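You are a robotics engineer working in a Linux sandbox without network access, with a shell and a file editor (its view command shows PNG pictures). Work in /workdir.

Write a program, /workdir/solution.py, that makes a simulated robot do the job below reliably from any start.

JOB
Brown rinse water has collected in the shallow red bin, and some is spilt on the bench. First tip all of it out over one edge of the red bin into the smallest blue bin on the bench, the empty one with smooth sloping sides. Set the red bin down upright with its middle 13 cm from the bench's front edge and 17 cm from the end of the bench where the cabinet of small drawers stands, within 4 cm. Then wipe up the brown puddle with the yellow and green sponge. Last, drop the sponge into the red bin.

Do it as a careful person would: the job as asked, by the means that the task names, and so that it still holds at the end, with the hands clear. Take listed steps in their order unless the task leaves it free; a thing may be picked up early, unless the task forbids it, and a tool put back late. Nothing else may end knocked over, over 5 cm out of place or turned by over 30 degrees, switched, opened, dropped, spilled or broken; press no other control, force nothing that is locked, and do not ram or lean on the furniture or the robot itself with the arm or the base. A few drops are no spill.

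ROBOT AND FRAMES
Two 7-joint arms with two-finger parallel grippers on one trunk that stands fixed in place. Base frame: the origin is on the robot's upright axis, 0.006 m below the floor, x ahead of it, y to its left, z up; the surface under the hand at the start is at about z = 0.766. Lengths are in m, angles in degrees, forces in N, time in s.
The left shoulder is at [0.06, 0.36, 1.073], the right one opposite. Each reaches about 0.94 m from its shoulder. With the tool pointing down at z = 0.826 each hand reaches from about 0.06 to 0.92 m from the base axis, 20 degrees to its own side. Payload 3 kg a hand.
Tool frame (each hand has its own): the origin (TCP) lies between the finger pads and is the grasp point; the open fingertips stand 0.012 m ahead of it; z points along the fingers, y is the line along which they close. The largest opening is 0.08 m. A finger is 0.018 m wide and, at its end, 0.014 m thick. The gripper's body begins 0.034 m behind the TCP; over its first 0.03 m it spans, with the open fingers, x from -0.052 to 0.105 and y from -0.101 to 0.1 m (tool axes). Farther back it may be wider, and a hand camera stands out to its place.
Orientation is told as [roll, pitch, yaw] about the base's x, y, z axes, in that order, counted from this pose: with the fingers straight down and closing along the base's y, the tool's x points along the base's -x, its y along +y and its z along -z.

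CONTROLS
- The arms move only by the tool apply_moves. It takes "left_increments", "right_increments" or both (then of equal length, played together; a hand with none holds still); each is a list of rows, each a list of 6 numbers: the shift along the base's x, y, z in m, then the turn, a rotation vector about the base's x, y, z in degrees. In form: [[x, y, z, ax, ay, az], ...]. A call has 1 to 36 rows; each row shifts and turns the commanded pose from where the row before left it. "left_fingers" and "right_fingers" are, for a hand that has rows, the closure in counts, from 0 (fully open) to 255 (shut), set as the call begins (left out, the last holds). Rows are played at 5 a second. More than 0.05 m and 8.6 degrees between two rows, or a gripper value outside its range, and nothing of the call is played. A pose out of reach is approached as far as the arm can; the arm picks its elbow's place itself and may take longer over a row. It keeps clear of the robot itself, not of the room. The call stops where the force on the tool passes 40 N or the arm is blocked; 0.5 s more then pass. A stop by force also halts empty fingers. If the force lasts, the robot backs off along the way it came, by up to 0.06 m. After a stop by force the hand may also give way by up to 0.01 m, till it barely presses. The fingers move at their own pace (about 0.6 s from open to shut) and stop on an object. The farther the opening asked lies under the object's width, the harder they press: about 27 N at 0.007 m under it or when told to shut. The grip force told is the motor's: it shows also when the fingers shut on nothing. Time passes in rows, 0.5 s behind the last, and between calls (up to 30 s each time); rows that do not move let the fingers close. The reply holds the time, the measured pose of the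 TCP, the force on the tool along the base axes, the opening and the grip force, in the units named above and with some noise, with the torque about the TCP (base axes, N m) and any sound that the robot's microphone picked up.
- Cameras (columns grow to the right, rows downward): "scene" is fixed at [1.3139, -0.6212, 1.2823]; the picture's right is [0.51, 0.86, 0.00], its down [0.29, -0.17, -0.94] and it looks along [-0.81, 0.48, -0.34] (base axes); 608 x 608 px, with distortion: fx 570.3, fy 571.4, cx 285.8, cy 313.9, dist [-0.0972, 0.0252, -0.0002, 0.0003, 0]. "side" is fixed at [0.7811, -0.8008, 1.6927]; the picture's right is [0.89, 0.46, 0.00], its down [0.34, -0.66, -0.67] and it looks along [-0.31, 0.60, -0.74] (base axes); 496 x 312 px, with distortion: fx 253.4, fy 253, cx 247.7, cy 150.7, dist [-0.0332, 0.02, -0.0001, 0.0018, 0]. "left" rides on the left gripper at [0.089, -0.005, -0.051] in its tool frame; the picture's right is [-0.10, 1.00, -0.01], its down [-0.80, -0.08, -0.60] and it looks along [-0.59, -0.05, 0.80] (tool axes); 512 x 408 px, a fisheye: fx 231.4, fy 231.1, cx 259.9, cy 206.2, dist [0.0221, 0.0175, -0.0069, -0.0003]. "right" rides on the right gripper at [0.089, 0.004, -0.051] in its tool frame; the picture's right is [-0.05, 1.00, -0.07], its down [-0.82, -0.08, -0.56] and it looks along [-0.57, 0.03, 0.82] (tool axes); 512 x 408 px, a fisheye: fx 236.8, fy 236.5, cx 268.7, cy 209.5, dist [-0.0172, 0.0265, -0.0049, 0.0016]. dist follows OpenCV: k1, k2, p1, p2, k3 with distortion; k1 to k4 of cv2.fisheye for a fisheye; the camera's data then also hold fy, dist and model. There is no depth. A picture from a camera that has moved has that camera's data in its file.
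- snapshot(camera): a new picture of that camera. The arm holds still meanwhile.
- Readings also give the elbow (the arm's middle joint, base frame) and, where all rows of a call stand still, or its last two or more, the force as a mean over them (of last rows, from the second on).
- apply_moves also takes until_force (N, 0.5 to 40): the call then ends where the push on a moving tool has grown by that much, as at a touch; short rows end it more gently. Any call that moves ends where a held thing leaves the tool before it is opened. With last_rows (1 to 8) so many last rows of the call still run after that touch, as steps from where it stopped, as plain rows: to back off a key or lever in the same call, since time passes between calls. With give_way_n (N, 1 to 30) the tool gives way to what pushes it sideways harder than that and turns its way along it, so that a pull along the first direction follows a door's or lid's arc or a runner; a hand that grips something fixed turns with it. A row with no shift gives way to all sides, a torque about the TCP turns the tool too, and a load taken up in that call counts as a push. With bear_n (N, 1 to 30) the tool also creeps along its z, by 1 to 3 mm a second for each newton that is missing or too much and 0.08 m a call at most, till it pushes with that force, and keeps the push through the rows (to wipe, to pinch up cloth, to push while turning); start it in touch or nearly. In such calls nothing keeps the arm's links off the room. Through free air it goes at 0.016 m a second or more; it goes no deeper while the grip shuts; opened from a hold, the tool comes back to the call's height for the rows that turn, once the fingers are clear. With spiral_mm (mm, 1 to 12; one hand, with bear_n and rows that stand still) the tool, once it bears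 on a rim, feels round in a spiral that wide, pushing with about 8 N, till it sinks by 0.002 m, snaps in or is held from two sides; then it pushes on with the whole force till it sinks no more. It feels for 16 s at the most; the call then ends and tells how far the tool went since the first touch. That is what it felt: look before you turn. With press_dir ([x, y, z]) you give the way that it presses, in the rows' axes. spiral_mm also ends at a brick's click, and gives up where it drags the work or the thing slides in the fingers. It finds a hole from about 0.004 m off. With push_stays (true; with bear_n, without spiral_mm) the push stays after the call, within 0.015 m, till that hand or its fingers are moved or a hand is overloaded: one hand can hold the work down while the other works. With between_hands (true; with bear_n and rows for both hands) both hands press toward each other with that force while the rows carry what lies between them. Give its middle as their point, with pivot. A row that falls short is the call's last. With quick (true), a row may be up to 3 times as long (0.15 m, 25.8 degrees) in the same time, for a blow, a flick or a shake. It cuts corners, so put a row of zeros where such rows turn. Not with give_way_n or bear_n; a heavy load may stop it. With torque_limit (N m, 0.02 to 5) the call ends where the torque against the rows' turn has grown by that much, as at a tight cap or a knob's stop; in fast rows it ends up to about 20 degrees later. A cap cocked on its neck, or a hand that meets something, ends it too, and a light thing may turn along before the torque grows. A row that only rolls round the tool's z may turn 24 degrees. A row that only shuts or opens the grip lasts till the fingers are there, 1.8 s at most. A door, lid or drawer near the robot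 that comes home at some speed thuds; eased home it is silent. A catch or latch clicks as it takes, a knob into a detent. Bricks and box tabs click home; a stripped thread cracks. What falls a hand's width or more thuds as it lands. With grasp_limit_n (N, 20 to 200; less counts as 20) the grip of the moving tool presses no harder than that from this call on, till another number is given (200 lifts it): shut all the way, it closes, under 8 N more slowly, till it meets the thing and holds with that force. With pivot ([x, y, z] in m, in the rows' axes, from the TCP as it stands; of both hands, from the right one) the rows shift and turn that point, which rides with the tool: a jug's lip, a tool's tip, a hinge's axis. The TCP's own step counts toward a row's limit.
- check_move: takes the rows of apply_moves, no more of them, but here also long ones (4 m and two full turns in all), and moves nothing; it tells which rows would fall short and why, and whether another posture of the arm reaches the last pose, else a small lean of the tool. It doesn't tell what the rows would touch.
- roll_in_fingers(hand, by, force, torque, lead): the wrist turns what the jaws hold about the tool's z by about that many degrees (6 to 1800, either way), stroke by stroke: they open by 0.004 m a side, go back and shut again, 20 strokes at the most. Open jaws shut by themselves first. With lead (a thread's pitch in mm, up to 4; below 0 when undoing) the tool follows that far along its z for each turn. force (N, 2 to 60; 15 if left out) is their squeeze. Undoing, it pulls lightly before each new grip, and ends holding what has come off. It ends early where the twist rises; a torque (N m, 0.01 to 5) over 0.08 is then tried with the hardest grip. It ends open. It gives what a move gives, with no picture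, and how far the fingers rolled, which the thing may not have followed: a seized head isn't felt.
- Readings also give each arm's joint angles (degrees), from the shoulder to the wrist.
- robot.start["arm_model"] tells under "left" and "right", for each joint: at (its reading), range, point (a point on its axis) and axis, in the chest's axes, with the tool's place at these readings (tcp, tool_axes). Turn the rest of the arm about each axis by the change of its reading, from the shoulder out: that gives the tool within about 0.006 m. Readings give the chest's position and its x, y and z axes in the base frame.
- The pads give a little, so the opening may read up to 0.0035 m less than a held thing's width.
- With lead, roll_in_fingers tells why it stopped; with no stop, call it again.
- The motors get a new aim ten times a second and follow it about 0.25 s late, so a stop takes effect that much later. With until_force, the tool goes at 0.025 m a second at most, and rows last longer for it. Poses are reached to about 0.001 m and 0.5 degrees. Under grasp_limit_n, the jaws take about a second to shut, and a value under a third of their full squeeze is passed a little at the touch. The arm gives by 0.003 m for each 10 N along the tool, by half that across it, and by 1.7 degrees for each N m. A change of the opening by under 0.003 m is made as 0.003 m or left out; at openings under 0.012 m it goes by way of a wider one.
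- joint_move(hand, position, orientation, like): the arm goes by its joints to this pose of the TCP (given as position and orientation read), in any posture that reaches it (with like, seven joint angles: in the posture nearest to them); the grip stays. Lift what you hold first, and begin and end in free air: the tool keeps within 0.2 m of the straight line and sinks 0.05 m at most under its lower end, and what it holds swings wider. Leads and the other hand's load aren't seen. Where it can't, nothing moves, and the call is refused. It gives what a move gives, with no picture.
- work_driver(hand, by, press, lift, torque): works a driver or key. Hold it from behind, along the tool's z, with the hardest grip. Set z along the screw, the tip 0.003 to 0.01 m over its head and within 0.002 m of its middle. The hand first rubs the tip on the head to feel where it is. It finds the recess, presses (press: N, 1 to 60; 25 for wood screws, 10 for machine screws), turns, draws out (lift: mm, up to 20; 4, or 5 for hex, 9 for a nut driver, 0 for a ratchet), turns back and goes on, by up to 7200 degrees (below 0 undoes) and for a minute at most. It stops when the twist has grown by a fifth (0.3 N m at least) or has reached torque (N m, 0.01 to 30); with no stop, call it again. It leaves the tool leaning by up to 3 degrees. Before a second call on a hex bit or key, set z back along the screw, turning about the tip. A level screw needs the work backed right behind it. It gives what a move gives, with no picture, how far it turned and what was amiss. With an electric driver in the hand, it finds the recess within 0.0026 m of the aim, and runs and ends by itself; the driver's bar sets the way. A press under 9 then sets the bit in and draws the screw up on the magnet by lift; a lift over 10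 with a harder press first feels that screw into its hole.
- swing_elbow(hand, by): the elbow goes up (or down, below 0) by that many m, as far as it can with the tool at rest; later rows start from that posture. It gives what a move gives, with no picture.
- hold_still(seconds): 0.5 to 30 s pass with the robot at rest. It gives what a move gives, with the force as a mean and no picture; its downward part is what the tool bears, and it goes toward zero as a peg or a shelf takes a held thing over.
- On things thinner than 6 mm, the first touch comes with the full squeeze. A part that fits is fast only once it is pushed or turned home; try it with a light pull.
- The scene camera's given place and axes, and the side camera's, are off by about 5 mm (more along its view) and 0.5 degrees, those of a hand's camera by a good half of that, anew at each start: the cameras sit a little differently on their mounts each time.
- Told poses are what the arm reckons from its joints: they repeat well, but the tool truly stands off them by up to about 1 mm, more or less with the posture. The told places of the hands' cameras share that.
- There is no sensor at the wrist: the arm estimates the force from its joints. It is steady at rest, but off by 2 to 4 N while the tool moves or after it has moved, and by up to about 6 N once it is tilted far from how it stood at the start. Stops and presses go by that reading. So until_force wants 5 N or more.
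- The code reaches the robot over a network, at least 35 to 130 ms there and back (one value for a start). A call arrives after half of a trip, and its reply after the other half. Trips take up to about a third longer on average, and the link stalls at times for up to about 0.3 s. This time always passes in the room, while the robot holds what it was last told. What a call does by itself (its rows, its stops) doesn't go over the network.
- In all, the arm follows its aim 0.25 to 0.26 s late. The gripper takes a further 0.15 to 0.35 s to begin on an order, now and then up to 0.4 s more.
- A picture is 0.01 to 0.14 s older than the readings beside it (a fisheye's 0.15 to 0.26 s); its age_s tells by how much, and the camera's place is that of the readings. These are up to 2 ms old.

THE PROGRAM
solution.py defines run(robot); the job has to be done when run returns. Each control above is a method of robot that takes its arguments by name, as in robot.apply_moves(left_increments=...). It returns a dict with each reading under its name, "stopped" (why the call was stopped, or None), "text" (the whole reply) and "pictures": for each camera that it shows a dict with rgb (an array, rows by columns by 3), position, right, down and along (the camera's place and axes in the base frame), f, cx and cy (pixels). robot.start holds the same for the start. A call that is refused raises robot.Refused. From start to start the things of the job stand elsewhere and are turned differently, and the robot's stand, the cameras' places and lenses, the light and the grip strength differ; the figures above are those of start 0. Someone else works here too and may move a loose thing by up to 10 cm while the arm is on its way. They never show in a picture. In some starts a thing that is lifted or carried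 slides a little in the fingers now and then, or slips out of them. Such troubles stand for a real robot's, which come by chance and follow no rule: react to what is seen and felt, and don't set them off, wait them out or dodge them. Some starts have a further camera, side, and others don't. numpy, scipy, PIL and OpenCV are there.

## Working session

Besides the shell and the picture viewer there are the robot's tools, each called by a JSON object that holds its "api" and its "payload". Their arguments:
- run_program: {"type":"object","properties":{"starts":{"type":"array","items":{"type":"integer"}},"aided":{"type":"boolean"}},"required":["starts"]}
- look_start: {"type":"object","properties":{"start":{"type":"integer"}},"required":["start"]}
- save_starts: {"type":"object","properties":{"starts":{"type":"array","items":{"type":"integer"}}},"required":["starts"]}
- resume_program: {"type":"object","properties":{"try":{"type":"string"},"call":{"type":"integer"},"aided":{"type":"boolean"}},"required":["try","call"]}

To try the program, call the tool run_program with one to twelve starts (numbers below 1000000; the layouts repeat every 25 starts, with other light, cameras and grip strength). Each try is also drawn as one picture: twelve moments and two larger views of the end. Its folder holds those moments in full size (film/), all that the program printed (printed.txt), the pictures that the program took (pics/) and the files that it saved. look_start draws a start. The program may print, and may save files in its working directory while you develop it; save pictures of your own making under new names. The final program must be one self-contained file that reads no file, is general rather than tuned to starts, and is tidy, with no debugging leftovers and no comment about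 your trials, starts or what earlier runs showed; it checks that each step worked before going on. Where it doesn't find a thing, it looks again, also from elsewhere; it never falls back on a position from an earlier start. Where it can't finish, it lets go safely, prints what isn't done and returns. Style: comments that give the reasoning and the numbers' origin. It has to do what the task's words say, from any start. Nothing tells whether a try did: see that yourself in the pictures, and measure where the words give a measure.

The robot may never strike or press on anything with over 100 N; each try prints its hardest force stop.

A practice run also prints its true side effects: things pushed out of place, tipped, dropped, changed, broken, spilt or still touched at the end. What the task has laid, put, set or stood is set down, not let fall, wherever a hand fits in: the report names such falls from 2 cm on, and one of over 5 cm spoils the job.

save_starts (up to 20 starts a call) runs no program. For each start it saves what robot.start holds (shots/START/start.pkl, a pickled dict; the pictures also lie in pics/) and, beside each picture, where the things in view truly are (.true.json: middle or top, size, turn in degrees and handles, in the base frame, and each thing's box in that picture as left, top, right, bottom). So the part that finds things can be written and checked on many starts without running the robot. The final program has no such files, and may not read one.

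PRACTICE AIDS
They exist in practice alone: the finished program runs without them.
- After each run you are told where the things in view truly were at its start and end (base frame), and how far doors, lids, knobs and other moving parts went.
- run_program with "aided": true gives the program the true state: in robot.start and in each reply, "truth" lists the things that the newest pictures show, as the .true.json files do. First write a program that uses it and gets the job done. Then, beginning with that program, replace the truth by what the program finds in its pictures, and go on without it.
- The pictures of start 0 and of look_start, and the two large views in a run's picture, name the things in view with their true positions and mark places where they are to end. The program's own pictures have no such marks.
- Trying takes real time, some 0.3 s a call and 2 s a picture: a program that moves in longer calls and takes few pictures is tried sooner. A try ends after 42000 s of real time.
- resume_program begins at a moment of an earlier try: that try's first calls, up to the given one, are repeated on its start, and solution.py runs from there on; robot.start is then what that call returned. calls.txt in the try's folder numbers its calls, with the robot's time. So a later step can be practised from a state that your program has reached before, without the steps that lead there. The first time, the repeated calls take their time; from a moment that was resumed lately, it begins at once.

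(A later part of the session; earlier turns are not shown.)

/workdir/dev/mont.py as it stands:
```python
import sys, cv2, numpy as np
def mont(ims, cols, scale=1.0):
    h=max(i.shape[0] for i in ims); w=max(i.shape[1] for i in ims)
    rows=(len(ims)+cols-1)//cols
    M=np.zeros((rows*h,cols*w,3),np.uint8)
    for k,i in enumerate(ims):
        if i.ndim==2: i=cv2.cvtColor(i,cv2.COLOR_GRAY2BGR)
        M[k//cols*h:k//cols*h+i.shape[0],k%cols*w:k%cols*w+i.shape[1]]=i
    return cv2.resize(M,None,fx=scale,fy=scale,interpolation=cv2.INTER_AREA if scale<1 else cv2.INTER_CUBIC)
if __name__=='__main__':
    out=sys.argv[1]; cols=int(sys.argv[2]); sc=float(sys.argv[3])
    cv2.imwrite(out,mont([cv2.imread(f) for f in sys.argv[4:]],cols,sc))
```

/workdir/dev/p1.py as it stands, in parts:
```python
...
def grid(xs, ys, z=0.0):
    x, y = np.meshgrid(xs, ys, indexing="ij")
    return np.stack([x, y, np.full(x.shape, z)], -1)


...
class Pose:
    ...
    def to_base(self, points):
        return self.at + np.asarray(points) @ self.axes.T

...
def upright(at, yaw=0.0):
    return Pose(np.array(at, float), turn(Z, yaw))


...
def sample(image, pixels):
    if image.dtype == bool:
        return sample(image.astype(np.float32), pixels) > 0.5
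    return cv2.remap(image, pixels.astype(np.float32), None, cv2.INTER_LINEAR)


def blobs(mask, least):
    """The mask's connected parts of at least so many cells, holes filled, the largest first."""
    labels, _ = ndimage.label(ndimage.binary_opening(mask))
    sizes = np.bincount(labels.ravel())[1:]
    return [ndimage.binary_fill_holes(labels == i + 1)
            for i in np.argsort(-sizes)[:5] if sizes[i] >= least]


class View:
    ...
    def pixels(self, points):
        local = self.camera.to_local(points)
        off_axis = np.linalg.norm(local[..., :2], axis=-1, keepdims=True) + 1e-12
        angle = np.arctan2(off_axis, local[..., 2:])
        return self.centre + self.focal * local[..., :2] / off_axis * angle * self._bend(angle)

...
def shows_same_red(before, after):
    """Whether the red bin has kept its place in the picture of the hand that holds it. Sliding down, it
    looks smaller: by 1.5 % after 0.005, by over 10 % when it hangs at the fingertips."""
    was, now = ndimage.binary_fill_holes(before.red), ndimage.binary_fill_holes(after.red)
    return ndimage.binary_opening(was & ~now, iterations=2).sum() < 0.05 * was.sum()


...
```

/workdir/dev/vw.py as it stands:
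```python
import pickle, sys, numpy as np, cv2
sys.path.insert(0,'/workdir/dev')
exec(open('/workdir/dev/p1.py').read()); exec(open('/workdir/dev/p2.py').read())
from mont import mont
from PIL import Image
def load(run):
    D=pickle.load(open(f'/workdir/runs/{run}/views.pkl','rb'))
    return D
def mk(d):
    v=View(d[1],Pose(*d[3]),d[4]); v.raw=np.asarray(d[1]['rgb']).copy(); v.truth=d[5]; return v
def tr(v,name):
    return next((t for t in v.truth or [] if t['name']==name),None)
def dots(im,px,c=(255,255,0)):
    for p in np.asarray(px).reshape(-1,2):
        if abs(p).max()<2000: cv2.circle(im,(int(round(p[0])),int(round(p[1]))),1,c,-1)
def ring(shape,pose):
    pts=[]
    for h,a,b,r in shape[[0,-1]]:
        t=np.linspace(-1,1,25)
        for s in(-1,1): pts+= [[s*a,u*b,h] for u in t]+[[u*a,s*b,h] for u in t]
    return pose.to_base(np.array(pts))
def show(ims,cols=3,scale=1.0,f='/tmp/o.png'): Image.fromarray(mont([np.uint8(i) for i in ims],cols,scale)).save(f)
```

{"api": "run_program", "payload": {"starts": [128,203,253,278,353], "aided": true}}

```text
start 128: the program ran to its end; ended at 176 s after 109 calls; force stops 0; side effects: sponge was laid on the spill, not wiped over it; picture: runs/030_start128/film.png
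truly, at the start (base frame, m): red reject bin middle [0.374, 0.473, 0.807], turned -75.0 degrees; small blue parts bin middle [0.37, 0.061, 0.835], turned -79.0 degrees; packing bench front top [0.42, -0.339, 0.77], turned -85.0 degrees; sponge middle [0.404, -0.5, 0.786]; tare key middle [0.547, 0.386, 0.834], slid to -0.0 (shut 0.0, open 0.002); scale power key middle [0.558, 0.341, 0.834], slid to -0.0 (shut 0.0, open 0.002)
truly, at the end (base frame, m): red reject bin middle [0.377, 0.474, 0.807], turned -76.0 degrees; small blue parts bin middle [0.37, 0.061, 0.835], turned -79.0 degrees; packing bench front top [0.42, -0.339, 0.77], turned -85.0 degrees; sponge middle [0.404, -0.5, 0.786]; tare key middle [0.547, 0.386, 0.834], slid to -0.0 (shut 0.0, open 0.002); scale power key middle [0.558, 0.341, 0.834], slid to -0.0 (shut 0.0, open 0.002); parts scale middle [0.636, 0.457, 0.815], turned -77.0 degrees
truly, parts that move: tare key slides from 0 (shut) to 2 (open) mm: -0 at the start, -0 to -0 on the way, -0 at the end; scale power key slides from 0 (shut) to 2 (open) mm: -0 at the start, -0 to -0 on the way, -0 at the end; top left parts cabinet drawer slides from 0 (shut) to 125 (open) mm: 0 at the start, 0 to 0 on the way, 0 at the end
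Trying to tip the water into the blue bin: the red bin has slid in the fingers.
Trying to tip the water into the blue bin: the red bin has slid in the fingers.
Trying to tip the water into the blue bin: the red bin has slid in the fingers.
Trying to tip the water into the blue bin: the red bin has slid in the fingers.
Not done: tip the water into the blue bin; set the red bin down at its place; wipe up the puddle; drop the sponge into the red bin; see that the red bin is still at its place.

start 203: the program ran to its end; ended at 131 s after 73 calls; force stops 1, the hardest at 40 N; side effects: sponge is still touched; picture: runs/030_start203/film.png
truly, at the start (base frame, m): red reject bin middle [0.374, 0.473, 0.807], turned -75.0 degrees; small blue parts bin middle [0.37, 0.061, 0.835], turned -80.0 degrees; packing bench front top [0.42, -0.339, 0.77], turned -85.0 degrees; sponge middle [0.404, -0.501, 0.786]; blue shaft crate middle [0.707, 0.015, 0.85], turned -85.0 degrees; tare key middle [0.548, 0.386, 0.834], slid to -0.0 (shut 0.0, open 0.002); scale power key middle [0.558, 0.341, 0.834], slid to -0.0 (shut 0.0, open 0.002); steel shaft middle [0.695, -0.042, 0.793], turned 8.0 degrees; steel shaft middle [0.726, -0.029, 0.798], turned 5.0 degrees; steel shaft middle [0.696, -0.124, 0.788], turned -2.0 degrees; steel shaft middle [0.731, -0.069, 0.794], turned 4.0 degrees; steel shaft middle [0.708, 0.032, 0.795], turned 1.0 degrees; steel shaft middle [0.714, 0.02, 0.794], turned 3.0 degrees; steel shaft middle [0.732, -0.005, 0.797], turned -8.0 degrees; steel shaft middle [0.725, -0.085, 0.788], turned 3.0 degrees; steel shaft middle [0.724, -0.101, 0.788], turned 5.0 degrees
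truly, at the end (base frame, m): red reject bin middle [0.333, 0.457, 0.807], turned -84.0 degrees; small blue parts bin middle [0.37, 0.061, 0.835], turned -80.0 degrees; packing bench front top [0.42, -0.339, 0.77], turned -85.0 degrees; sponge middle [0.339, 0.383, 0.859]; tare key middle [0.548, 0.386, 0.834], slid to -0.0 (shut 0.0, open 0.002); scale power key middle [0.558, 0.341, 0.834], slid to -0.0 (shut 0.0, open 0.002); parts scale middle [0.636, 0.457, 0.815], turned -77.0 degrees; steel shaft middle [0.697, 0.155, 0.788], turned 1.0 degrees; steel shaft middle [0.692, 0.132, 0.788], turned 7.0 degrees
truly, parts that move: tare key slides from 0 (shut) to 2 (open) mm: -0 at the start, -0 to -0 on the way, -0 at the end; scale power key slides from 0 (shut) to 2 (open) mm: -0 at the start, -0 to -0 on the way, -0 at the end; top left parts cabinet drawer slides from 0 (shut) to 125 (open) mm: 0 at the start, 0 to 0 on the way, 0 at the end

start 253: the program ran to its end; ended at 142 s after 77 calls; force stops 0; side effects: sponge is still touched; picture: runs/030_start253/film.png
truly, at the start (base frame, m): red reject bin middle [0.374, 0.473, 0.807], turned -75.0 degrees; small blue parts bin middle [0.37, 0.061, 0.835], turned -80.0 degrees; packing bench front top [0.42, -0.339, 0.77], turned -85.0 degrees; sponge middle [0.404, -0.501, 0.786]; tare key middle [0.548, 0.386, 0.834], slid to -0.0 (shut 0.0, open 0.002); scale power key middle [0.558, 0.341, 0.834], slid to -0.0 (shut 0.0, open 0.002); blue shaft crate middle [0.707, 0.015, 0.85], turned -85.0 degrees
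truly, at the end (base frame, m): red reject bin middle [0.335, 0.465, 0.807], turned -85.0 degrees; small blue parts bin middle [0.37, 0.061, 0.835], turned -80.0 degrees; packing bench front top [0.42, -0.339, 0.77], turned -85.0 degrees; sponge middle [0.343, 0.399, 0.859]; tare key middle [0.548, 0.386, 0.834], slid to -0.0 (shut 0.0, open 0.002); scale power key middle [0.558, 0.341, 0.834], slid to -0.0 (shut 0.0, open 0.002); parts scale middle [0.636, 0.457, 0.815], turned -77.0 degrees; steel shaft middle [0.697, 0.155, 0.788], turned 1.0 degrees; steel shaft middle [0.692, 0.132, 0.788], turned 7.0 degrees
truly, parts that move: tare key slides from 0 (shut) to 2 (open) mm: -0 at the start, -0 to -0 on the way, -0 at the end; scale power key slides from 0 (shut) to 2 (open) mm: -0 at the start, -0 to -0 on the way, -0 at the end; top left parts cabinet drawer slides from 0 (shut) to 125 (open) mm: 0 at the start, 0 to 0 on the way, 0 at the end

start 278: the program ran to its end; ended at 131 s after 73 calls; force stops 1, the hardest at 40 N; side effects: sponge is still touched; picture: runs/030_start278/film.png
truly, at the start (base frame, m): red reject bin middle [0.374, 0.473, 0.805], turned -75.0 degrees; small blue parts bin middle [0.37, 0.061, 0.832], turned -80.0 degrees; packing bench front top [0.42, -0.339, 0.768], turned -85.0 degrees; sponge middle [0.404, -0.501, 0.784]; tare key middle [0.548, 0.386, 0.832], slid to -0.0 (shut 0.0, open 0.002); scale power key middle [0.558, 0.341, 0.832], slid to -0.0 (shut 0.0, open 0.002)
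truly, at the end (base frame, m): red reject bin middle [0.339, 0.456, 0.805], turned -84.0 degrees; small blue parts bin middle [0.37, 0.061, 0.832], turned -80.0 degrees; packing bench front top [0.42, -0.339, 0.768], turned -85.0 degrees; sponge middle [0.349, 0.386, 0.855]; tare key middle [0.548, 0.386, 0.832], slid to -0.0 (shut 0.0, open 0.002); scale power key middle [0.558, 0.341, 0.832], slid to -0.0 (shut 0.0, open 0.002); parts scale middle [0.636, 0.457, 0.812], turned -77.0 degrees; steel shaft middle [0.697, 0.155, 0.786], turned 1.0 degrees; steel shaft middle [0.692, 0.132, 0.786], turned 7.0 degrees; steel shaft middle [0.692, 0.114, 0.786], turned 3.0 degrees
truly, parts that move: tare key slides from 0 (shut) to 2 (open) mm: -0 at the start, -0 to -0 on the way, -0 at the end; scale power key slides from 0 (shut) to 2 (open) mm: -0 at the start, -0 to -0 on the way, -0 at the end; top left parts cabinet drawer slides from 0 (shut) to 125 (open) mm: 0 at the start, 0 to 0 on the way, 0 at the end

start 353: the program ran to its end; ended at 126 s after 75 calls; force stops 0; side effects: sponge is still touched; picture: runs/030_start353/film.png
truly, at the start (base frame, m): red reject bin middle [0.524, 0.487, 0.791], turned -75.0 degrees; small blue parts bin middle [0.52, 0.075, 0.819], turned -80.0 degrees; packing bench front top [0.569, -0.324, 0.754], turned -85.0 degrees; sponge middle [0.553, -0.486, 0.77]; tare key middle [0.697, 0.4, 0.818], slid to -0.0 (shut 0.0, open 0.002); scale power key middle [0.707, 0.355, 0.818], slid to -0.0 (shut 0.0, open 0.002)
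truly, at the end (base frame, m): red reject bin middle [0.484, 0.475, 0.791], turned -84.0 degrees; small blue parts bin middle [0.52, 0.075, 0.819], turned -80.0 degrees; packing bench front top [0.569, -0.324, 0.754], turned -85.0 degrees; sponge middle [0.49, 0.406, 0.856]; tare key middle [0.697, 0.4, 0.818], slid to -0.0 (shut 0.0, open 0.002); scale power key middle [0.707, 0.355, 0.818], slid to -0.0 (shut 0.0, open 0.002); parts scale middle [0.785, 0.472, 0.799], turned -77.0 degrees; steel shaft middle [0.846, 0.169, 0.772], turned 1.0 degrees; steel shaft middle [0.841, 0.146, 0.772], turned 7.0 degrees
truly, parts that move: tare key slides from 0 (shut) to 2 (open) mm: -0 at the start, -0 to -0 on the way, -0 at the end; scale power key slides from 0 (shut) to 2 (open) mm: -0 at the start, -0 to -0 on the way, -0 at the end
```

```bash
cd /workdir; cut -c1-230 runs/030_start128/log.txt | sed -n 18,75p; grep STOP runs/030_start{203,278}/log.txt | cut -c1-330; cat dev/seat.py
```

```text
11 empty>find_blue_bin snap right view 2
    fit_shape [0.3713, 0.0646, 0.7698] yaw 10.6 tilt 0.0 share 0.97
    find_blue_bin ('[0.3713, 0.0646, 0.7698] yaw 10.6 tilt 0.0', [0.93])
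12 t=24.3 (2) empty r [0.2778, -0.3973, 1.2197] [30.3, 0.1, 0.3] F [1.1, 3.8, 1.8] w 0.0799 g 0.1 q [14, -65, -28, 144, 6, 98, 2]  
13 t=27.0 (2) empty>take>aim_at>find l [0.3163, 0.4276, 1.0701] [0.1, 28.0, 0.1] F [-1.1, -0.7, 0.9] w 0.0799 g 0.1 q [-1, -33, -9, 148, -8, 93, -6]  
14 empty>take>aim_at>find snap left view 3
    fit_shape [0.3737, 0.4706, 0.7699] yaw 15.5 tilt 0.0 share 1.00
15 t=30.1 (2) empty>take>aim_at l [0.3608, 0.519, 1.0249] [0.2, 0.0, -74.4] F [0.2, -0.1, 0.4] w 0.0799 g 0.0 q [9, -42, -37, 158, -27, 61, -80]  
16 empty>take>aim_at snap left view 4
    fit_shape [0.374, 0.4735, 0.77] yaw 15.2 tilt 0.0 share 1.00
    fit_shape [0.3754, 0.4736, 0.7699] yaw 15.3 tilt 0.0 share 1.00
17 t=31.8 (1) empty>take>aim_at l [0.3601, 0.518, 1.0248] [0.2, -0.1, -74.5] F [0.0, 0.0, -0.1] w 0.0302 g 0.0 q [9, -42, -37, 158, -27, 61, -80]  
18 t=33.3 (1) empty>take>aim_at l [0.4373, 0.491, 0.8727] [-0.1, 0.0, -74.6] F [-1.7, -0.3, 0.6] w 0.0302 g 0.0 q [30, -3, -51, 156, -5, 26, -90]  
19 empty>take>aim_at snap left view 5
    fit_shape [0.3754, 0.4738, 0.7699] yaw 15.4 tilt 0.0 share 1.00
20 t=36.1 (2) empty>take l [0.436, 0.4918, 0.8194] [-0.1, 0.0, -74.5] F [-1.0, -0.5, 0.6] w 0.0302 g 0.1 q [25, 12, -39, 155, 24, 18, -111]  
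21 empty>take snap left view 6
22 t=37.2 (1) empty>take>centre_wall l [0.4361, 0.4917, 0.8195] [-0.1, 0.0, -74.5] F [-1.1, -0.6, 0.7] w 0.0112 g 0.0 q [25, 11, -39, 155, 24, 18, -111]  
23 t=39.4 (2) empty>take>centre_wall l [0.4429, 0.4934, 0.8194] [-0.1, 0.0, -74.5] F [-1.8, -0.2, 0.5] w 0.0112 g 0.1 q [25, 12, -38, 154, 25, 18, -112]  
24 t=40.5 (1) empty>take>centre_wall l [0.4399, 0.4926, 0.8195] [0.0, 0.0, -74.5] F [0.1, -0.3, 0.1] w 0.0112 g 0.1 q [25, 12, -39, 154, 25, 18, -112]  
25 t=41.3 (1) empty>take>centre_wall l [0.4392, 0.4921, 0.8195] [-0.1, 0.0, -74.5] F [-0.5, -0.4, 0.1] w 0.0112 g 0.1 q [25, 12, -39, 154, 25, 18, -111]  
26 t=42.3 (1) empty>take l [0.4382, 0.4918, 0.8195] [0.0, 0.0, -74.5] F [-0.3, -0.3, 0.6] w 0.0029 g 42.2 q [25, 12, -39, 155, 24, 18, -111]  
27 empty>take snap left view 7
      TRUE red reject bin [0.377, 0.474, 0.807] -75.0 0
28 t=46.5 (6) empty>take l [0.4375, 0.4908, 0.9949] [-0.2, -0.3, -74.6] F [-2.9, -0.8, -3.7] w 0.0029 g 42.4 q [24, -26, -43, 151, -22, 52, -77]  
29 empty>take>check_seat snap left view 8
      TRUE red reject bin [0.376, 0.473, 0.983] -75.0 0
30 t=47.4 (1) empty>take>check_seat>set_down l [0.4363, 0.4906, 0.9952] [0.0, 0.4, -74.6] F [-1.5, 0.5, -2.6] w 0.0029 g 42.0 q [23, -26, -42, 151, -23, 51, -76]  
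31 t=49.3 (3) empty>take>check_seat>set_down l [0.4367, 0.4909, 0.8658] [0.3, -0.2, -74.6] F [-1.3, 0.7, -2.5] w 0.0029 g 41.9 q [34, -1, -54, 157, -2, 24, -92]  
32 t=53.5 (5) empty>take>check_seat>set_down l [0.437, 0.4908, 0.8201] [-0.2, 0.2, -74.5] F [-1.1, 0.9, -2.5] w 0.0029 g 41.9 q [30, 12, -43, 155, 27, 18, -113] STOP stopped in row 18 (left hand): the force on the tool changed by 
33 t=54.6 (1) empty>take>check_seat>set_down l [0.437, 0.4904, 0.82] [-0.2, 0.2, -74.6] F [-0.4, 1.1, -0.4] w 0.0299 g 0.0 q [30, 12, -43, 155, 27, 18, -113]  
34 t=56.8 (2) empty>take>check_seat>set_down l [0.4365, 0.4901, 0.9908] [-0.2, 0.2, -74.6] F [0.1, 0.9, -0.6] w 0.0299 g 0.1 q [27, -28, -47, 151, -26, 52, -74]  
35 t=59.9 (2) empty>find_blue_bin r [0.3718, 0.0153, 1.19] [-0.3, 20.1, -0.1] F [1.2, 2.3, -0.9] w 0.0799 g 0.0 q [29, -4, 14, 105, 15, 95, 43]  
36 empty>find_blue_bin snap right view 9
      TRUE red reject bin [0.376, 0.473, 0.807] -75.0 0
    fit_shape [0.3719, 0.0647, 0.7698] yaw 10.5 tilt 0.0 share 0.96
    find_blue_bin ('[0.3719, 0.0647, 0.7698] yaw 10.5 tilt 0.0', [0.93, 0.93])
37 t=62.7 (2) empty r [0.2781, -0.3979, 1.2195] [30.5, -0.1, 0.0] F [2.2, 3.9, 2.7] w 0.0799 g 0.1 q [14, -65, -28, 144, 6, 97, 2]  
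38 t=65.7 (2) empty>take>aim_at>find l [0.3757, 0.474, 1.0695] [-0.3, 27.8, -0.1] F [-0.6, 0.1, 0.7] w 0.0299 g 0.0 q [13, -22, -26, 137, -14, 91, -6]  
39 empty>take>aim_at>find snap left view 10
    fit_shape [0.3742, 0.4719, 0.77] yaw 15.1 tilt 0.0 share 1.00
40 t=68.8 (2) empty>take>aim_at l [0.3609, 0.5203, 1.0246] [0.4, 0.3, -75.0] F [-0.8, -0.3, 1.6] w 0.0299 g 0.0 q [19, -48, -46, 157, -36, 66, -74]  
41 empty>take>aim_at snap left view 11
    fit_shape [0.3754, 0.4734, 0.77] yaw 15.4 tilt 0.0 share 1.00
    fit_shape [0.3759, 0.4723, 0.77] yaw 15.3 tilt 0.0 share 1.00
42 t=69.6 (1) empty>take>aim_at l [0.3609, 0.5203, 1.0246] [0.3, 0.3, -74.9] F [-1.0, -0.1, 1.4] w 0.0299 g 0.1 q [19, -48, -46, 157, -36, 66, -74]  
43 t=71.3 (1) empty>take>aim_at l [0.4372, 0.4888, 0.8726] [0.1, -0.1, -74.4] F [-1.1, 1.0, 0.1] w 0.0299 g 0.0 q [57, -8, -79, 156, -18, 26, -80]  
44 empty>take>aim_at snap left view 12
    fit_shape [0.3759, 0.4726, 0.7699] yaw 15.4 tilt 0.0 share 1.00
45 t=74.2 (2) empty>take l [0.4367, 0.4898, 0.8196] [0.0, -0.1, -74.9] F [0.1, -0.3, 1.3] w 0.0299 g 0.0 q [101, -16, -128, 154, -37, 20, -67]  
46 empty>take snap left view 13
47 t=75.5 (1) empty>take>centre_wall l [0.4366, 0.49, 0.8196] [0.0, -0.1, -74.9] F [0.0, -0.2, 1.2] w 0.0112 g 0.1 q [101, -16, -128, 154, -37, 20, -67]  
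48 t=77.6 (2) empty>take>centre_wall l [0.4446, 0.4925, 0.8194] [0.0, -0.1, -74.9] F [-1.9, 0.9, 0.5] w 0.0112 g 0.1 q [102, -17, -129, 152, -38, 21, -67]  
49 t=78.8 (1) empty>take>centre_wall l [0.4408, 0.491, 0.8198] [0.0, 0.0, -74.9] F [-0.2, 1.5, -0.2] w 0.0112 g 0.1 q [102, -16, -128, 153, -38, 21, -67]  
50 t=79.5 (1) empty>take>centre_wall l [0.4407, 0.491, 0.8197] [0.0, -0.1, -74.9] F [-0.2, 1.5, -0.2] w 0.0112 g 0.0 q [102, -16, -128, 153, -38, 21, -67]  
51 t=80.7 (1) empty>take l [0.4407, 0.491, 0.8196] [0.0, -0.1, -74.9] F [-0.4, 1.4, -0.1] w 0.0029 g 41.6 q [102, -16, -128, 153, -38, 21, -67]  
52 empty>take snap left view 14
      TRUE red reject bin [0.38, 0.474, 0.807] -75.0 0
runs/030_start203/log.txt:8 t=16.6 (2) survey r [0.4403, -0.4008, 0.7822] [-0.1, -0.2, -0.2] F [-1.5, -1.0, -0.7] w 0.02 g 0.1 q [2, 15, -6, 157, 10, 8, -13] STOP stopped in row 8 (right hand): the force on the tool changed by as much as was asked; the commanded pose now lies on the row's line, as far along as t 
runs/030_start203/log.txt:41 t=73.9 (5) place>set_down l [0.3962, 0.4627, 0.8199] [0.0, 0.0, -84.3] F [0.4, -0.3, 0.0] w 0.003 g 32.5 q [36, 5, -48, 164, 16, 13, -113] STOP stopped in row 18 (left hand): the force on the tool passed its limit at 40 N (the readings are from after the stop); the commanded pose is now the me EXTRA 
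runs/030_start278/log.txt:8 t=17.5 (2) survey r [0.4477, -0.4054, 0.7802] [0.0, 0.2, 0.2] F [1.5, -1.7, -0.3] w 0.0205 g 0.1 q [4, 16, -8, 156, 13, 9, -17] STOP stopped in row 8 (right hand): the force on the tool passed its limit at 40 N (the readings are from after the stop); the commanded pose is now the me EXTRA {'stops so f
runs/030_start278/log.txt:41 t=74.8 (6) place>set_down l [0.401, 0.4642, 0.818] [-0.2, 0.1, -84.6] F [-1.1, -0.1, -2.2] w 0.0029 g 20.6 q [32, 6, -44, 163, 18, 14, -114] STOP stopped in row 18 (left hand): the force on the tool changed by as much as was asked; the commanded pose now lies on the row's line, as far along as t EXTR
exec(open('/workdir/dev/vw.py').read())
import glob,os,re
def held_views(prefixes):
    for path in sorted(sum((glob.glob('/workdir/runs/%s*'%a) for a in prefixes),[])):
        if not os.path.exists(path+'/log.txt'): continue
        D=load(os.path.basename(path)); w=1
        for l in open(path+'/log.txt'):
            m=re.search(r' l (\[[^\]]*\]) (\[[^\]]*\]) F .* w (\S+) g (\S+)',l)
            if m: tool=Pose(np.array(eval(m[1])),Rotation.from_euler('xyz',eval(m[2]),degrees=True).as_matrix()@FINGERS_DOWN); w=float(m[3])
            m=re.search(r'snap right view (\d+)',l)
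            if m and w<.009 and tool.at[1]<.1: yield os.path.basename(path),mk(D[int(m[1])]),tool
if __name__=='__main__':
    ims=[]
    for run,v,tool in held_views(sys.argv[1:]):
        pose=tool@RED_GRIP.inverse(); im=v.raw.copy()
        rays=v.outline(blobs(v.red,1000)[0]); dots(im,v.pixels(v.camera.at+rays))
        out=[]
        for dz,ang in ((0,0),(-.007,0),(-.015,0),(0,4),(0,-4),(0,8),(0,-8)):
            p=tool@Pose(np.array([0,0,dz]),turn(Y,ang))@RED_GRIP.inverse()
            m=misses(RED_BIN,p,Sighting(v,rays),np.zeros(6)); out.append(np.percentile(abs(m),[50,75]).round(1).tolist())
        print(run,len(rays),out); ims.append(im)
    show(ims[:6],3,.9)
```

```bash
cd /workdir; cat > /tmp/c.py <<'E'
exec(open('/workdir/dev/vw.py').read())
ims=[]
for run in ('030_start128','030_start203'):
    D=load(run); a,b=mk(D[7]),mk(D[8])
    was, now = ndimage.binary_fill_holes(a.red), ndimage.binary_fill_holes(b.red)
    d=ndimage.binary_opening(was & ~now, iterations=2); print(run,d.sum()/was.sum())
    im=a.raw.copy(); im[d]=(255,255,0); ims+=[a.raw,b.raw,im]
show(ims,3)
E
python3 /tmp/c.py
```

```text
030_start128 0.050839151047188495
030_start203 0.02105927449513837
```

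View /tmp/o.png

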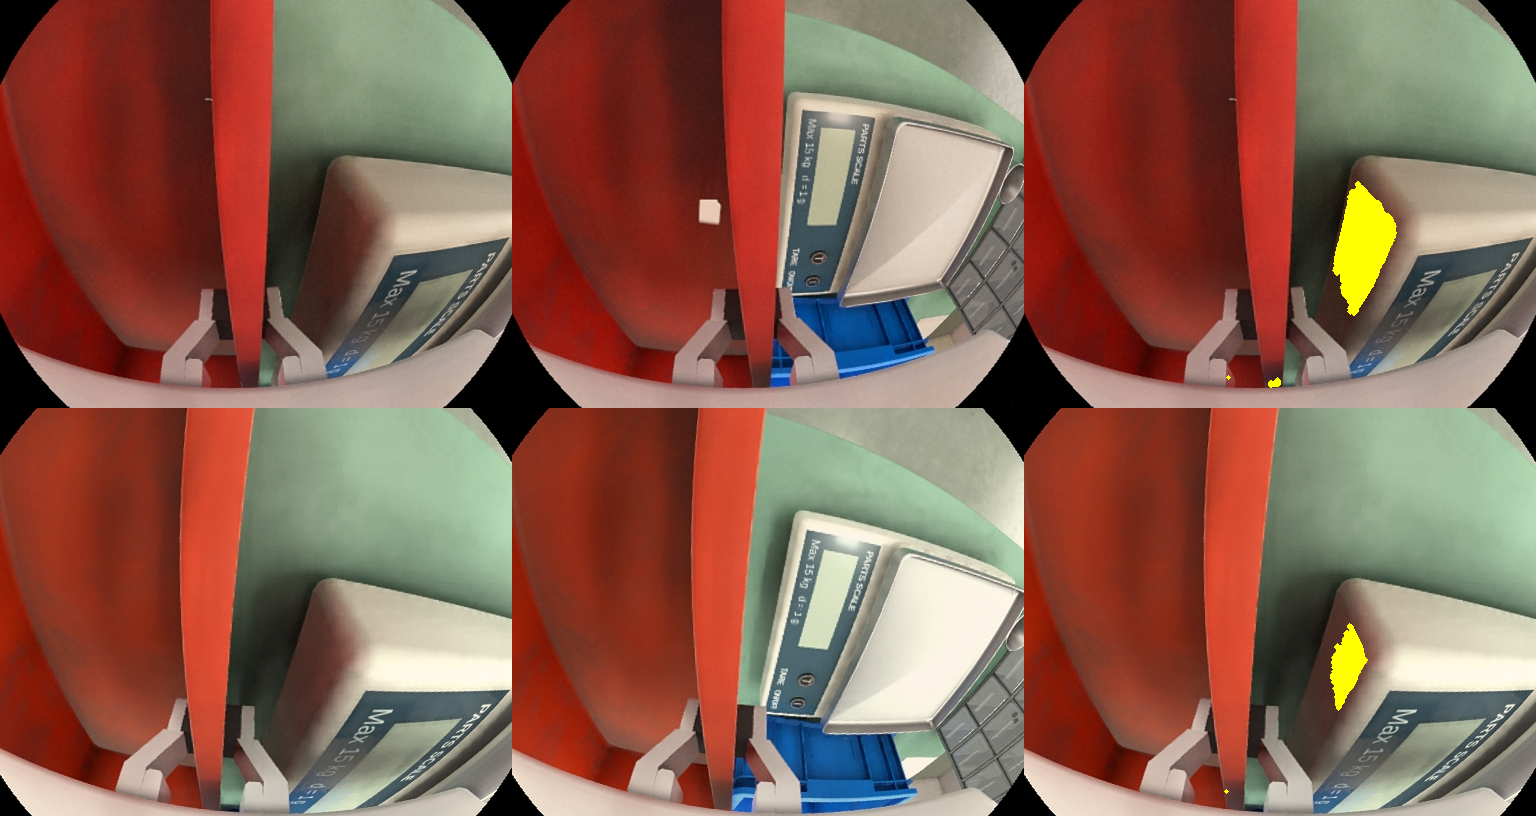

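```bash
cd /workdir; python3 - <<'E'
p=open('dev/p1.py').read()
p=p.replace('''    was, now = ndimage.binary_fill_holes(before.red), ndimage.binary_fill_holes(after.red)
    return ndimage.binary_opening(was & ~now, iterations=2).sum() < 0.05 * was.sum()''','''    was, now = blobs(before.red, 10000), ndimage.binary_fill_holes(after.red)  # not its glow on the scale
    return bool(was) and ndimage.binary_opening(was[0] & ~now, iterations=2).sum() < 0.05 * was[0].sum()''')
open('dev/p1.py','w').write(p)
E
cat > /tmp/c.py <<'E'
exec(open('/workdir/dev/vw.py').read())
import glob,os,re
for path in sorted(glob.glob('/workdir/runs/025*')+glob.glob('/workdir/runs/030*')):
    run=os.path.basename(path); D=load(run); out=[]; a=None
    for l in open(path+'/log.txt'):
        m=re.search(r'(\S+) snap left view (\d+)',l)
        if not m: continue
        if m[1].endswith('take'): a=int(m[2])
        if m[1].endswith('check_seat'):
            A,B=mk(D[a]),mk(D[int(m[2])]); was=blobs(A.red,10000)[0]; now=ndimage.binary_fill_holes(B.red)
            out.append(round(ndimage.binary_opening(was & ~now, iterations=2).sum()/was.sum(),3))
    print(run,was.sum(),out)
E
python3 /tmp/c.py; cut -c1-200 runs/030_start203/log.txt | grep " t=" | sed -n 24,60p
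```

```text
025_start100 122061 [np.float64(0.001), np.float64(0.001), np.float64(0.001)]
025_start105 107624 [np.float64(0.0), np.float64(0.0), np.float64(0.0)]
025_start126 106219 [np.float64(0.0), np.float64(0.008), np.float64(0.003)]
025_start127 122706 [np.float64(0.0), np.float64(0.009), np.float64(0.003)]
025_start128 111547 [np.float64(0.012), np.float64(0.0), np.float64(0.0)]
025_start129 100012 [np.float64(0.001), np.float64(0.016), np.float64(0.003)]
025_start131 81717 [np.float64(0.0), np.float64(0.004), np.float64(0.005)]
025_start132 90864 [np.float64(0.01), np.float64(0.004), np.float64(0.0)]
025_start136 104216 [np.float64(0.004), np.float64(0.01), np.float64(0.001)]
025_start137 93279 [np.float64(0.003), np.float64(0.011), np.float64(0.004)]
025_start84 88259 [np.float64(0.001), np.float64(0.015), np.float64(0.002)]
025_start85 122793 [np.float64(0.0), np.float64(0.003), np.float64(0.002)]
030_start128 94741 [np.float64(0.001), np.float64(0.002), np.float64(0.001), np.float64(0.001)]
030_start203 83647 [np.float64(0.0), np.float64(0.001), np.float64(0.001)]
030_start253 115232 [np.float64(0.001), np.float64(0.001), np.float64(0.001)]
030_start278 85100 [np.float64(0.0), np.float64(0.0), np.float64(0.0)]
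030_start353 105819 [np.float64(0.0), np.float64(0.019), np.float64(0.02)]
37 t=66.8 (5) empty>find_blue_bin r [0.3651, 0.0085, 1.1892] [0.2, 20.0, 0.1] F [-0.6, -0.3, -0.1] w 0.0795 g 0.1 q [21, -7, 22, 107, 16, 94, 42]  
39 t=67.8 (1) place>set_down l [0.396, 0.4633, 0.9954] [0.0, -0.1, -84.8] F [0.0, 0.0, -1.1] w 0.003 g 32.4 q [20, -36, -38, 158, -27, 54, -81]  
40 t=69.8 (3) place>set_down l [0.3968, 0.463, 0.8652] [0.3, 0.4, -84.8] F [0.0, -0.3, -1.4] w 0.003 g 32.0 q [28, -10, -50, 164, -22, 23, -87]  
41 t=73.9 (5) place>set_down l [0.3962, 0.4627, 0.8199] [0.0, 0.0, -84.3] F [0.4, -0.3, 0.0] w 0.003 g 32.5 q [36, 5, -48, 164, 16, 13, -113] STOP stopped in row 18 (left hand): the force on the tool 
42 t=75.1 (1) place>set_down l [0.3962, 0.4637, 0.8198] [-0.1, 0.1, -84.3] F [-1.1, -0.8, 2.3] w 0.03 g 0.0 q [36, 5, -48, 164, 16, 13, -113]  EXTRA {'stops so far': '1, the hardest at 40 N'}
43 t=77.3 (2) place>set_down l [0.3958, 0.464, 0.9902] [-0.1, -0.1, -84.3] F [0.5, -0.1, 0.1] w 0.03 g 0.1 q [22, -36, -41, 159, -29, 54, -79]  EXTRA {'stops so far': '1, the hardest at 40 N'}
44 t=80.5 (2) place>red_bin_is_placed>find l [0.334, 0.4563, 1.0705] [-0.1, 28.3, 0.2] F [-0.4, 1.3, 1.3] w 0.03 g 0.1 q [6, -29, -19, 144, -13, 93, -5]  EXTRA {'stops so far': '1, the hardest at 40 N
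46 t=84.3 (3) wipe>takeS>aim_atS>findS r [0.4938, -0.3489, 1.0309] [0.2, 19.9, 0.1] F [0.3, -0.6, 0.4] w 0.0795 g 0.1 q [2, -5, -1, 128, 0, 77, 1]  EXTRA {'stops so far': '1, the hardest at 40 N'}
48 t=88.2 (3) wipe>takeS>aim_atS r [0.4006, -0.504, 0.9283] [-0.4, -0.1, 98.4] F [-0.8, 0.2, -1.5] w 0.0795 g 0.0 q [4, -18, -30, 160, -15, 36, -111]  EXTRA {'stops so far': '1, the hardest at 40 N'}
50 t=90.3 (1) wipe>takeS>aim_atS r [0.4049, -0.5008, 0.8254] [0.3, 0.1, 98.4] F [1.6, -0.3, -1.3] w 0.0795 g 0.1 q [11, 5, -30, 161, 9, 16, -126]  EXTRA {'stops so far': '1, the hardest at 40 N'}
52 t=92.2 (3) wipe>takeS r [0.403, -0.4993, 0.7987] [-0.1, 0.3, 98.4] F [1.2, -1.2, -0.2] w 0.0795 g 0.1 q [5, 11, -22, 160, 22, 10, -136]  EXTRA {'stops so far': '1, the hardest at 40 N'}
53 t=94.1 (4) wipe>takeS r [0.4035, -0.4995, 0.799] [-0.2, 0.3, 98.4] F [-0.1, -1.1, 2.5] w 0.0372 g 6.3 q [5, 11, -22, 160, 22, 10, -136]  EXTRA {'stops so far': '1, the hardest at 40 N'}
54 t=95.8 (5) wipe>takeS r [0.4041, -0.4997, 0.8286] [-0.1, 0.3, 98.4] F [0.5, 0.4, -2.1] w 0.037 g 6.0 q [11, 4, -31, 161, 7, 15, -126]  EXTRA {'stops so far': '1, the hardest at 40 N'}
55 t=98.8 (9) wipe>look_at_puddle>look_for_brown r [0.3588, -0.2127, 0.9904] [-0.1, 0.1, 95.8] F [0.7, -1.4, -1.6] w 0.037 g 6.0 q [26, -33, 0, 163, 0, 50, -69]  EXTRA {'stops so far': '1, the hardest
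57 t=100.1 (4) wipe>wipe_over r [0.438, -0.2662, 0.9907] [0.4, -0.3, 95.3] F [-1.7, -0.1, -2.0] w 0.037 g 6.3 q [21, -21, -8, 154, -3, 48, -79]  EXTRA {'stops so far': '1, the hardest at 40 N'}
58 t=101.9 (6) wipe>wipe_over r [0.4363, -0.2655, 0.8132] [-0.2, -0.1, 95.3] F [-0.8, -0.4, -0.1] w 0.037 g 6.7 q [22, 8, -7, 158, 4, 14, -84]  EXTRA {'stops so far': '1, the hardest at 40 N'}
59 t=103.2 (4) wipe>wipe_over r [0.4368, -0.2656, 0.7969] [-0.3, -0.1, 95.2] F [-1.0, 2.1, 5.3] w 0.0375 g 6.9 q [21, 12, -5, 157, 6, 11, -86]  EXTRA {'stops so far': '1, the hardest at 40 N'}
60 t=108.6 (16) wipe>wipe_over r [0.3457, -0.2824, 0.7937] [-0.2, 0.1, 95.9] F [5.1, -0.8, 4.7] w 0.0375 g 8.0 q [30, 5, -10, 172, 17, 2, -92]  EXTRA {'stops so far': '1, the hardest at 40 N'}
61 t=114.0 (16) wipe>wipe_over r [0.4061, -0.2608, 0.7929] [0.4, 0.2, 95.9] F [-5.0, -0.1, 6.3] w 0.0375 g 7.4 q [33, 11, -13, 161, 16, 9, -91]  EXTRA {'stops so far': '1, the hardest at 40 N'}
62 t=115.3 (4) wipe>wipe_over r [0.4066, -0.2605, 0.8216] [0.2, 0.2, 96.0] F [-0.1, 0.8, -1.8] w 0.037 g 6.2 q [37, 4, -20, 163, 5, 14, -84]  EXTRA {'stops so far': '1, the hardest at 40 N'}
63 t=117.3 (6) wipe>look_at_puddle>look_for_brown r [0.359, -0.2131, 0.9903] [-0.2, 0.1, 95.3] F [0.3, -0.4, -0.1] w 0.037 g 6.6 q [40, -34, -15, 163, -11, 50, -61]  EXTRA {'stops so far': '1, the har
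65 t=119.7 (6) dropS>withdraw_right_hand r [0.4337, -0.2602, 0.9899] [0.1, -0.1, 95.5] F [0.1, -2.3, -1.0] w 0.037 g 5.8 q [37, -23, -23, 154, -12, 48, -72]  EXTRA {'stops so far': '1, the hardest at 
66 t=120.9 (3) dropS>place>red_bin_is_placed>find l [0.3311, 0.4541, 1.0696] [-0.2, 27.8, 0.0] F [0.9, 1.6, 1.0] w 0.03 g 0.2 q [6, -30, -19, 145, -13, 92, -5]  EXTRA {'stops so far': '1, the hardest 
68 t=123.1 (5) dropS l [0.231, 0.7535, 1.1909] [-24.8, -0.2, -0.2] F [0.2, -1.1, 0.2] w 0.03 g 0.2 q [8, -26, -65, 108, -8, 104, -52]  EXTRA {'stops so far': '1, the hardest at 40 N'}
71 t=128.6 (15) dropS r [0.3367, 0.3815, 0.9892] [-5.2, -10.7, 96.1] F [0.6, -1.6, -0.8] w 0.037 g 6.6 q [69, 43, 1, 70, -1, 55, -26]  EXTRA {'stops so far': '1, the hardest at 40 N'}
73 t=130.9 (6) dropS r [0.3373, 0.3812, 0.875] [-5.3, -10.7, 96.1] F [-1.1, -0.6, 0.9] w 0.037 g 6.6 q [69, 51, 0, 73, 0, 44, -26]  EXTRA {'stops so far': '1, the hardest at 40 N'}
```

```bash
cd /workdir; cat > /tmp/d.py <<'E'
exec(open('/workdir/dev/vw.py').read())
import glob,os,re
ims=[]
for path in sorted(glob.glob('/workdir/runs/%s*'%sys.argv[1])):
    run=os.path.basename(path); D=load(run); idx=[]
    for l in open(path+'/log.txt'):
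        m=re.search(r'(\S+) snap left view (\d+)',l)
        if m and m[1].endswith('find'): idx.append((m[1],int(m[2])))
    pick=[idx[0][1]]+[i for n,i in idx if n.startswith('place')][:1]
    if len(pick)<2: continue
    for i in pick:
        v=mk(D[i]); t=tr(v,'red reject bin'); P=upright(np.array(t['centre'])-[0,0,.0375],t['yaw']+90)
        ims.append(sample(np.float32(v.raw),v.pixels(P.to_base(grid(np.arange(-.08,.08,.001),np.arange(-.17,.17,.001),.005)))))
show(ims,4)
E
python3 /tmp/d.py 025
```

```text
(no output)
```

View /tmp/o.png

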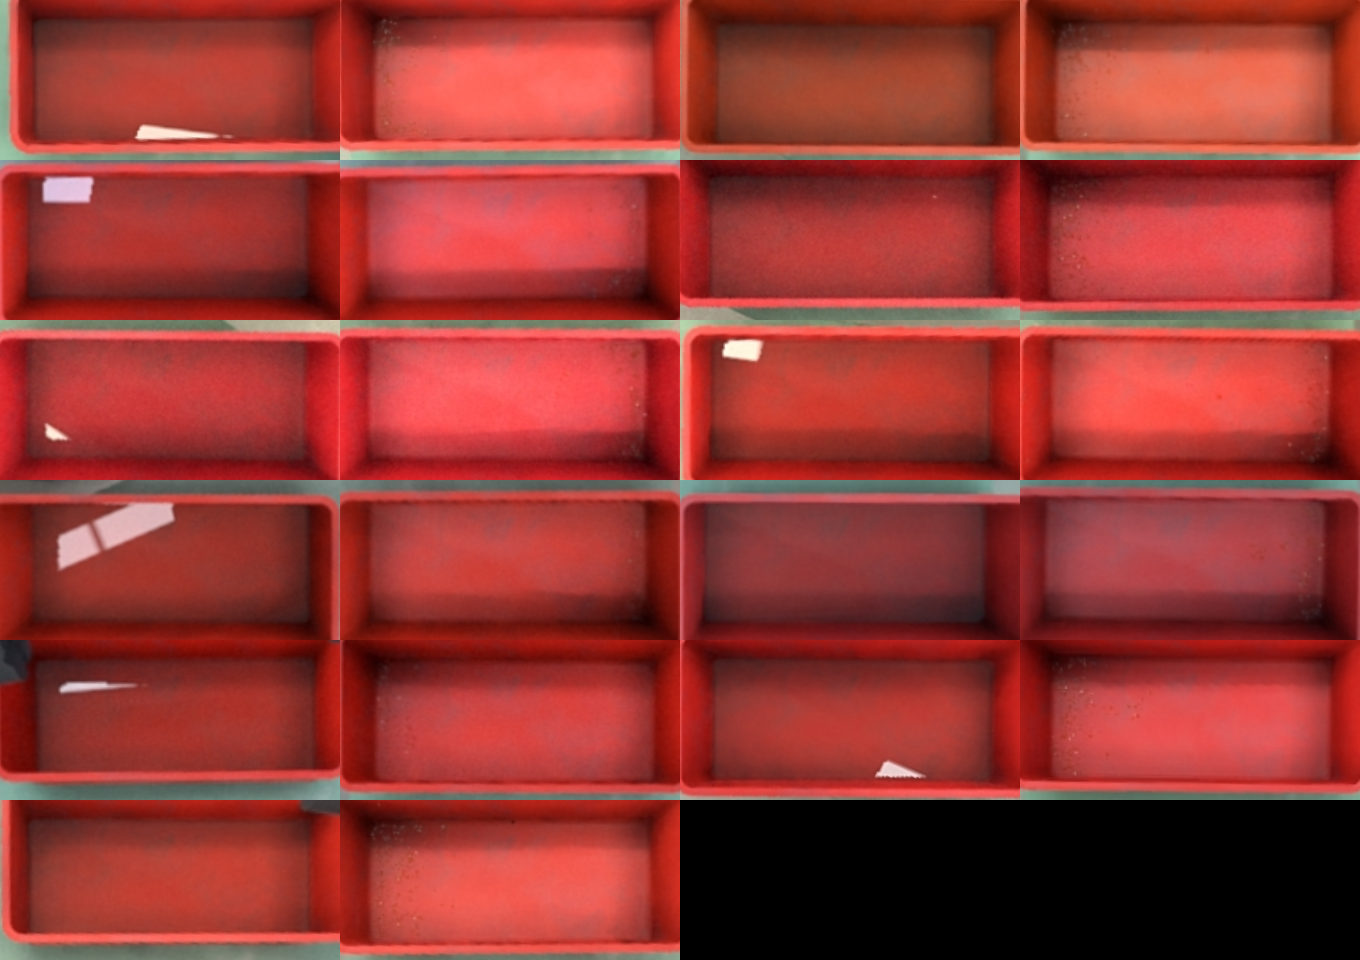

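```bash
cd /workdir; cat > /tmp/e.py <<'E'
exec(open('/workdir/dev/vw.py').read())
import glob,os,re
ims=[]
for run in sys.argv[1:]:
    D=load(run); idx=[]
    for l in open('/workdir/runs/'+run+'/log.txt'):
        m=re.search(r'(\S+) snap (\S+) view (\d+)',l)
        if m: idx.append((m[1],m[2],int(m[3])))
    a=[i for n,s,i in idx if n=='empty>check_seat'][-1]; b=[i for n,s,i in idx if n.startswith('place')][0]; c=[i for n,s,i in idx if n.endswith('find_blue_bin')][-1]
    ims.append(mk(D[a]).raw)
    for i,name in ((b,'red reject bin'),(c,'small blue parts bin')):
        v=mk(D[i]); t=tr(v,name); px=v.pixels(np.array(t['centre'])-[0,-.07*(i==b),.03]).round().astype(int)
        ims.append(cv2.resize(v.raw[px[1]-68:px[1]+68,px[0]-85:px[0]+85],(512,408),interpolation=cv2.INTER_CUBIC))
show(ims,3)
E
python3 /tmp/e.py 025_start84 025_start85 025_start105; grep -h "empty>tip\|) empty l\|empty>take l" runs/025_start84/log.txt | cut -c1-200
```

```text
19 t=33.2 (2) empty>take l [0.5036, 0.3228, 0.8172] [-0.1, 0.0, -70.2] F [-0.6, 0.0, 0.0] w 0.0298 g 0.0 q [5, 14, 0, 147, 0, 19, -65]  
25 t=39.9 (2) empty>take l [0.5005, 0.3208, 0.8166] [0.1, 0.0, -70.2] F [-1.6, 1.6, -0.2] w 0.0029 g 44.5 q [5, 13, 0, 148, 0, 18, -65]  
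27 t=44.2 (5) empty>take l [0.5028, 0.3228, 0.992] [-0.3, 0.1, -70.2] F [-0.4, 0.9, -3.4] w 0.0029 g 44.5 q [5, -11, 0, 144, 0, 48, -65]  
29 t=51.8 (8) empty l [0.5151, -0.1862, 0.9923] [0.1, -0.1, -90.1] F [-0.8, 0.1, -3.2] w 0.0029 g 44.1 q [35, 34, 20, 83, -12, 65, -33]  
32 t=56.5 (68) empty>tip l [0.5138, -0.2221, 1.0119] [0.1, -44.5, -90.5] F [-1.3, 2.2, -4.7] w 0.0029 g 44.3 q [8, 35, 48, 105, 19, 18, -64]  
33 t=62.3 (338) empty>tip l [0.5155, -0.1615, 1.0365] [0.0, -75.6, -90.1] F [-1.8, 0.5, -5.3] w 0.0029 g 43.9 q [-26, 70, 85, 121, 24, -2, -98]  
34 t=68.1 (746) empty>tip l [0.5153, -0.0857, 1.0485] [-179.3, -74.0, 89.1] F [0.5, -0.8, -3.2] w 0.0029 g 44.1 q [-42, 99, 92, 126, 53, 11, -147]  
35 t=71.7 (375) empty l [0.5154, -0.0856, 1.0483] [-179.7, -73.7, 89.5] F [0.7, -0.6, -3.6] w 0.0029 g 44.0 q [-42, 99, 92, 126, 52, 11, -148]  
36 t=76.7 (574) empty>tip l [0.5141, -0.1864, 0.992] [-0.2, 0.0, -90.4] F [-0.2, 0.9, -3.0] w 0.0029 g 43.6 q [42, 33, 11, 83, -6, 64, -37]  
39 t=81.7 (558) empty l [0.5386, 0.3792, 0.9922] [0.0, 0.0, -93.4] F [-0.6, -0.2, -2.3] w 0.0029 g 44.0 q [8, -6, -10, 138, -1, 48, -95]  
```

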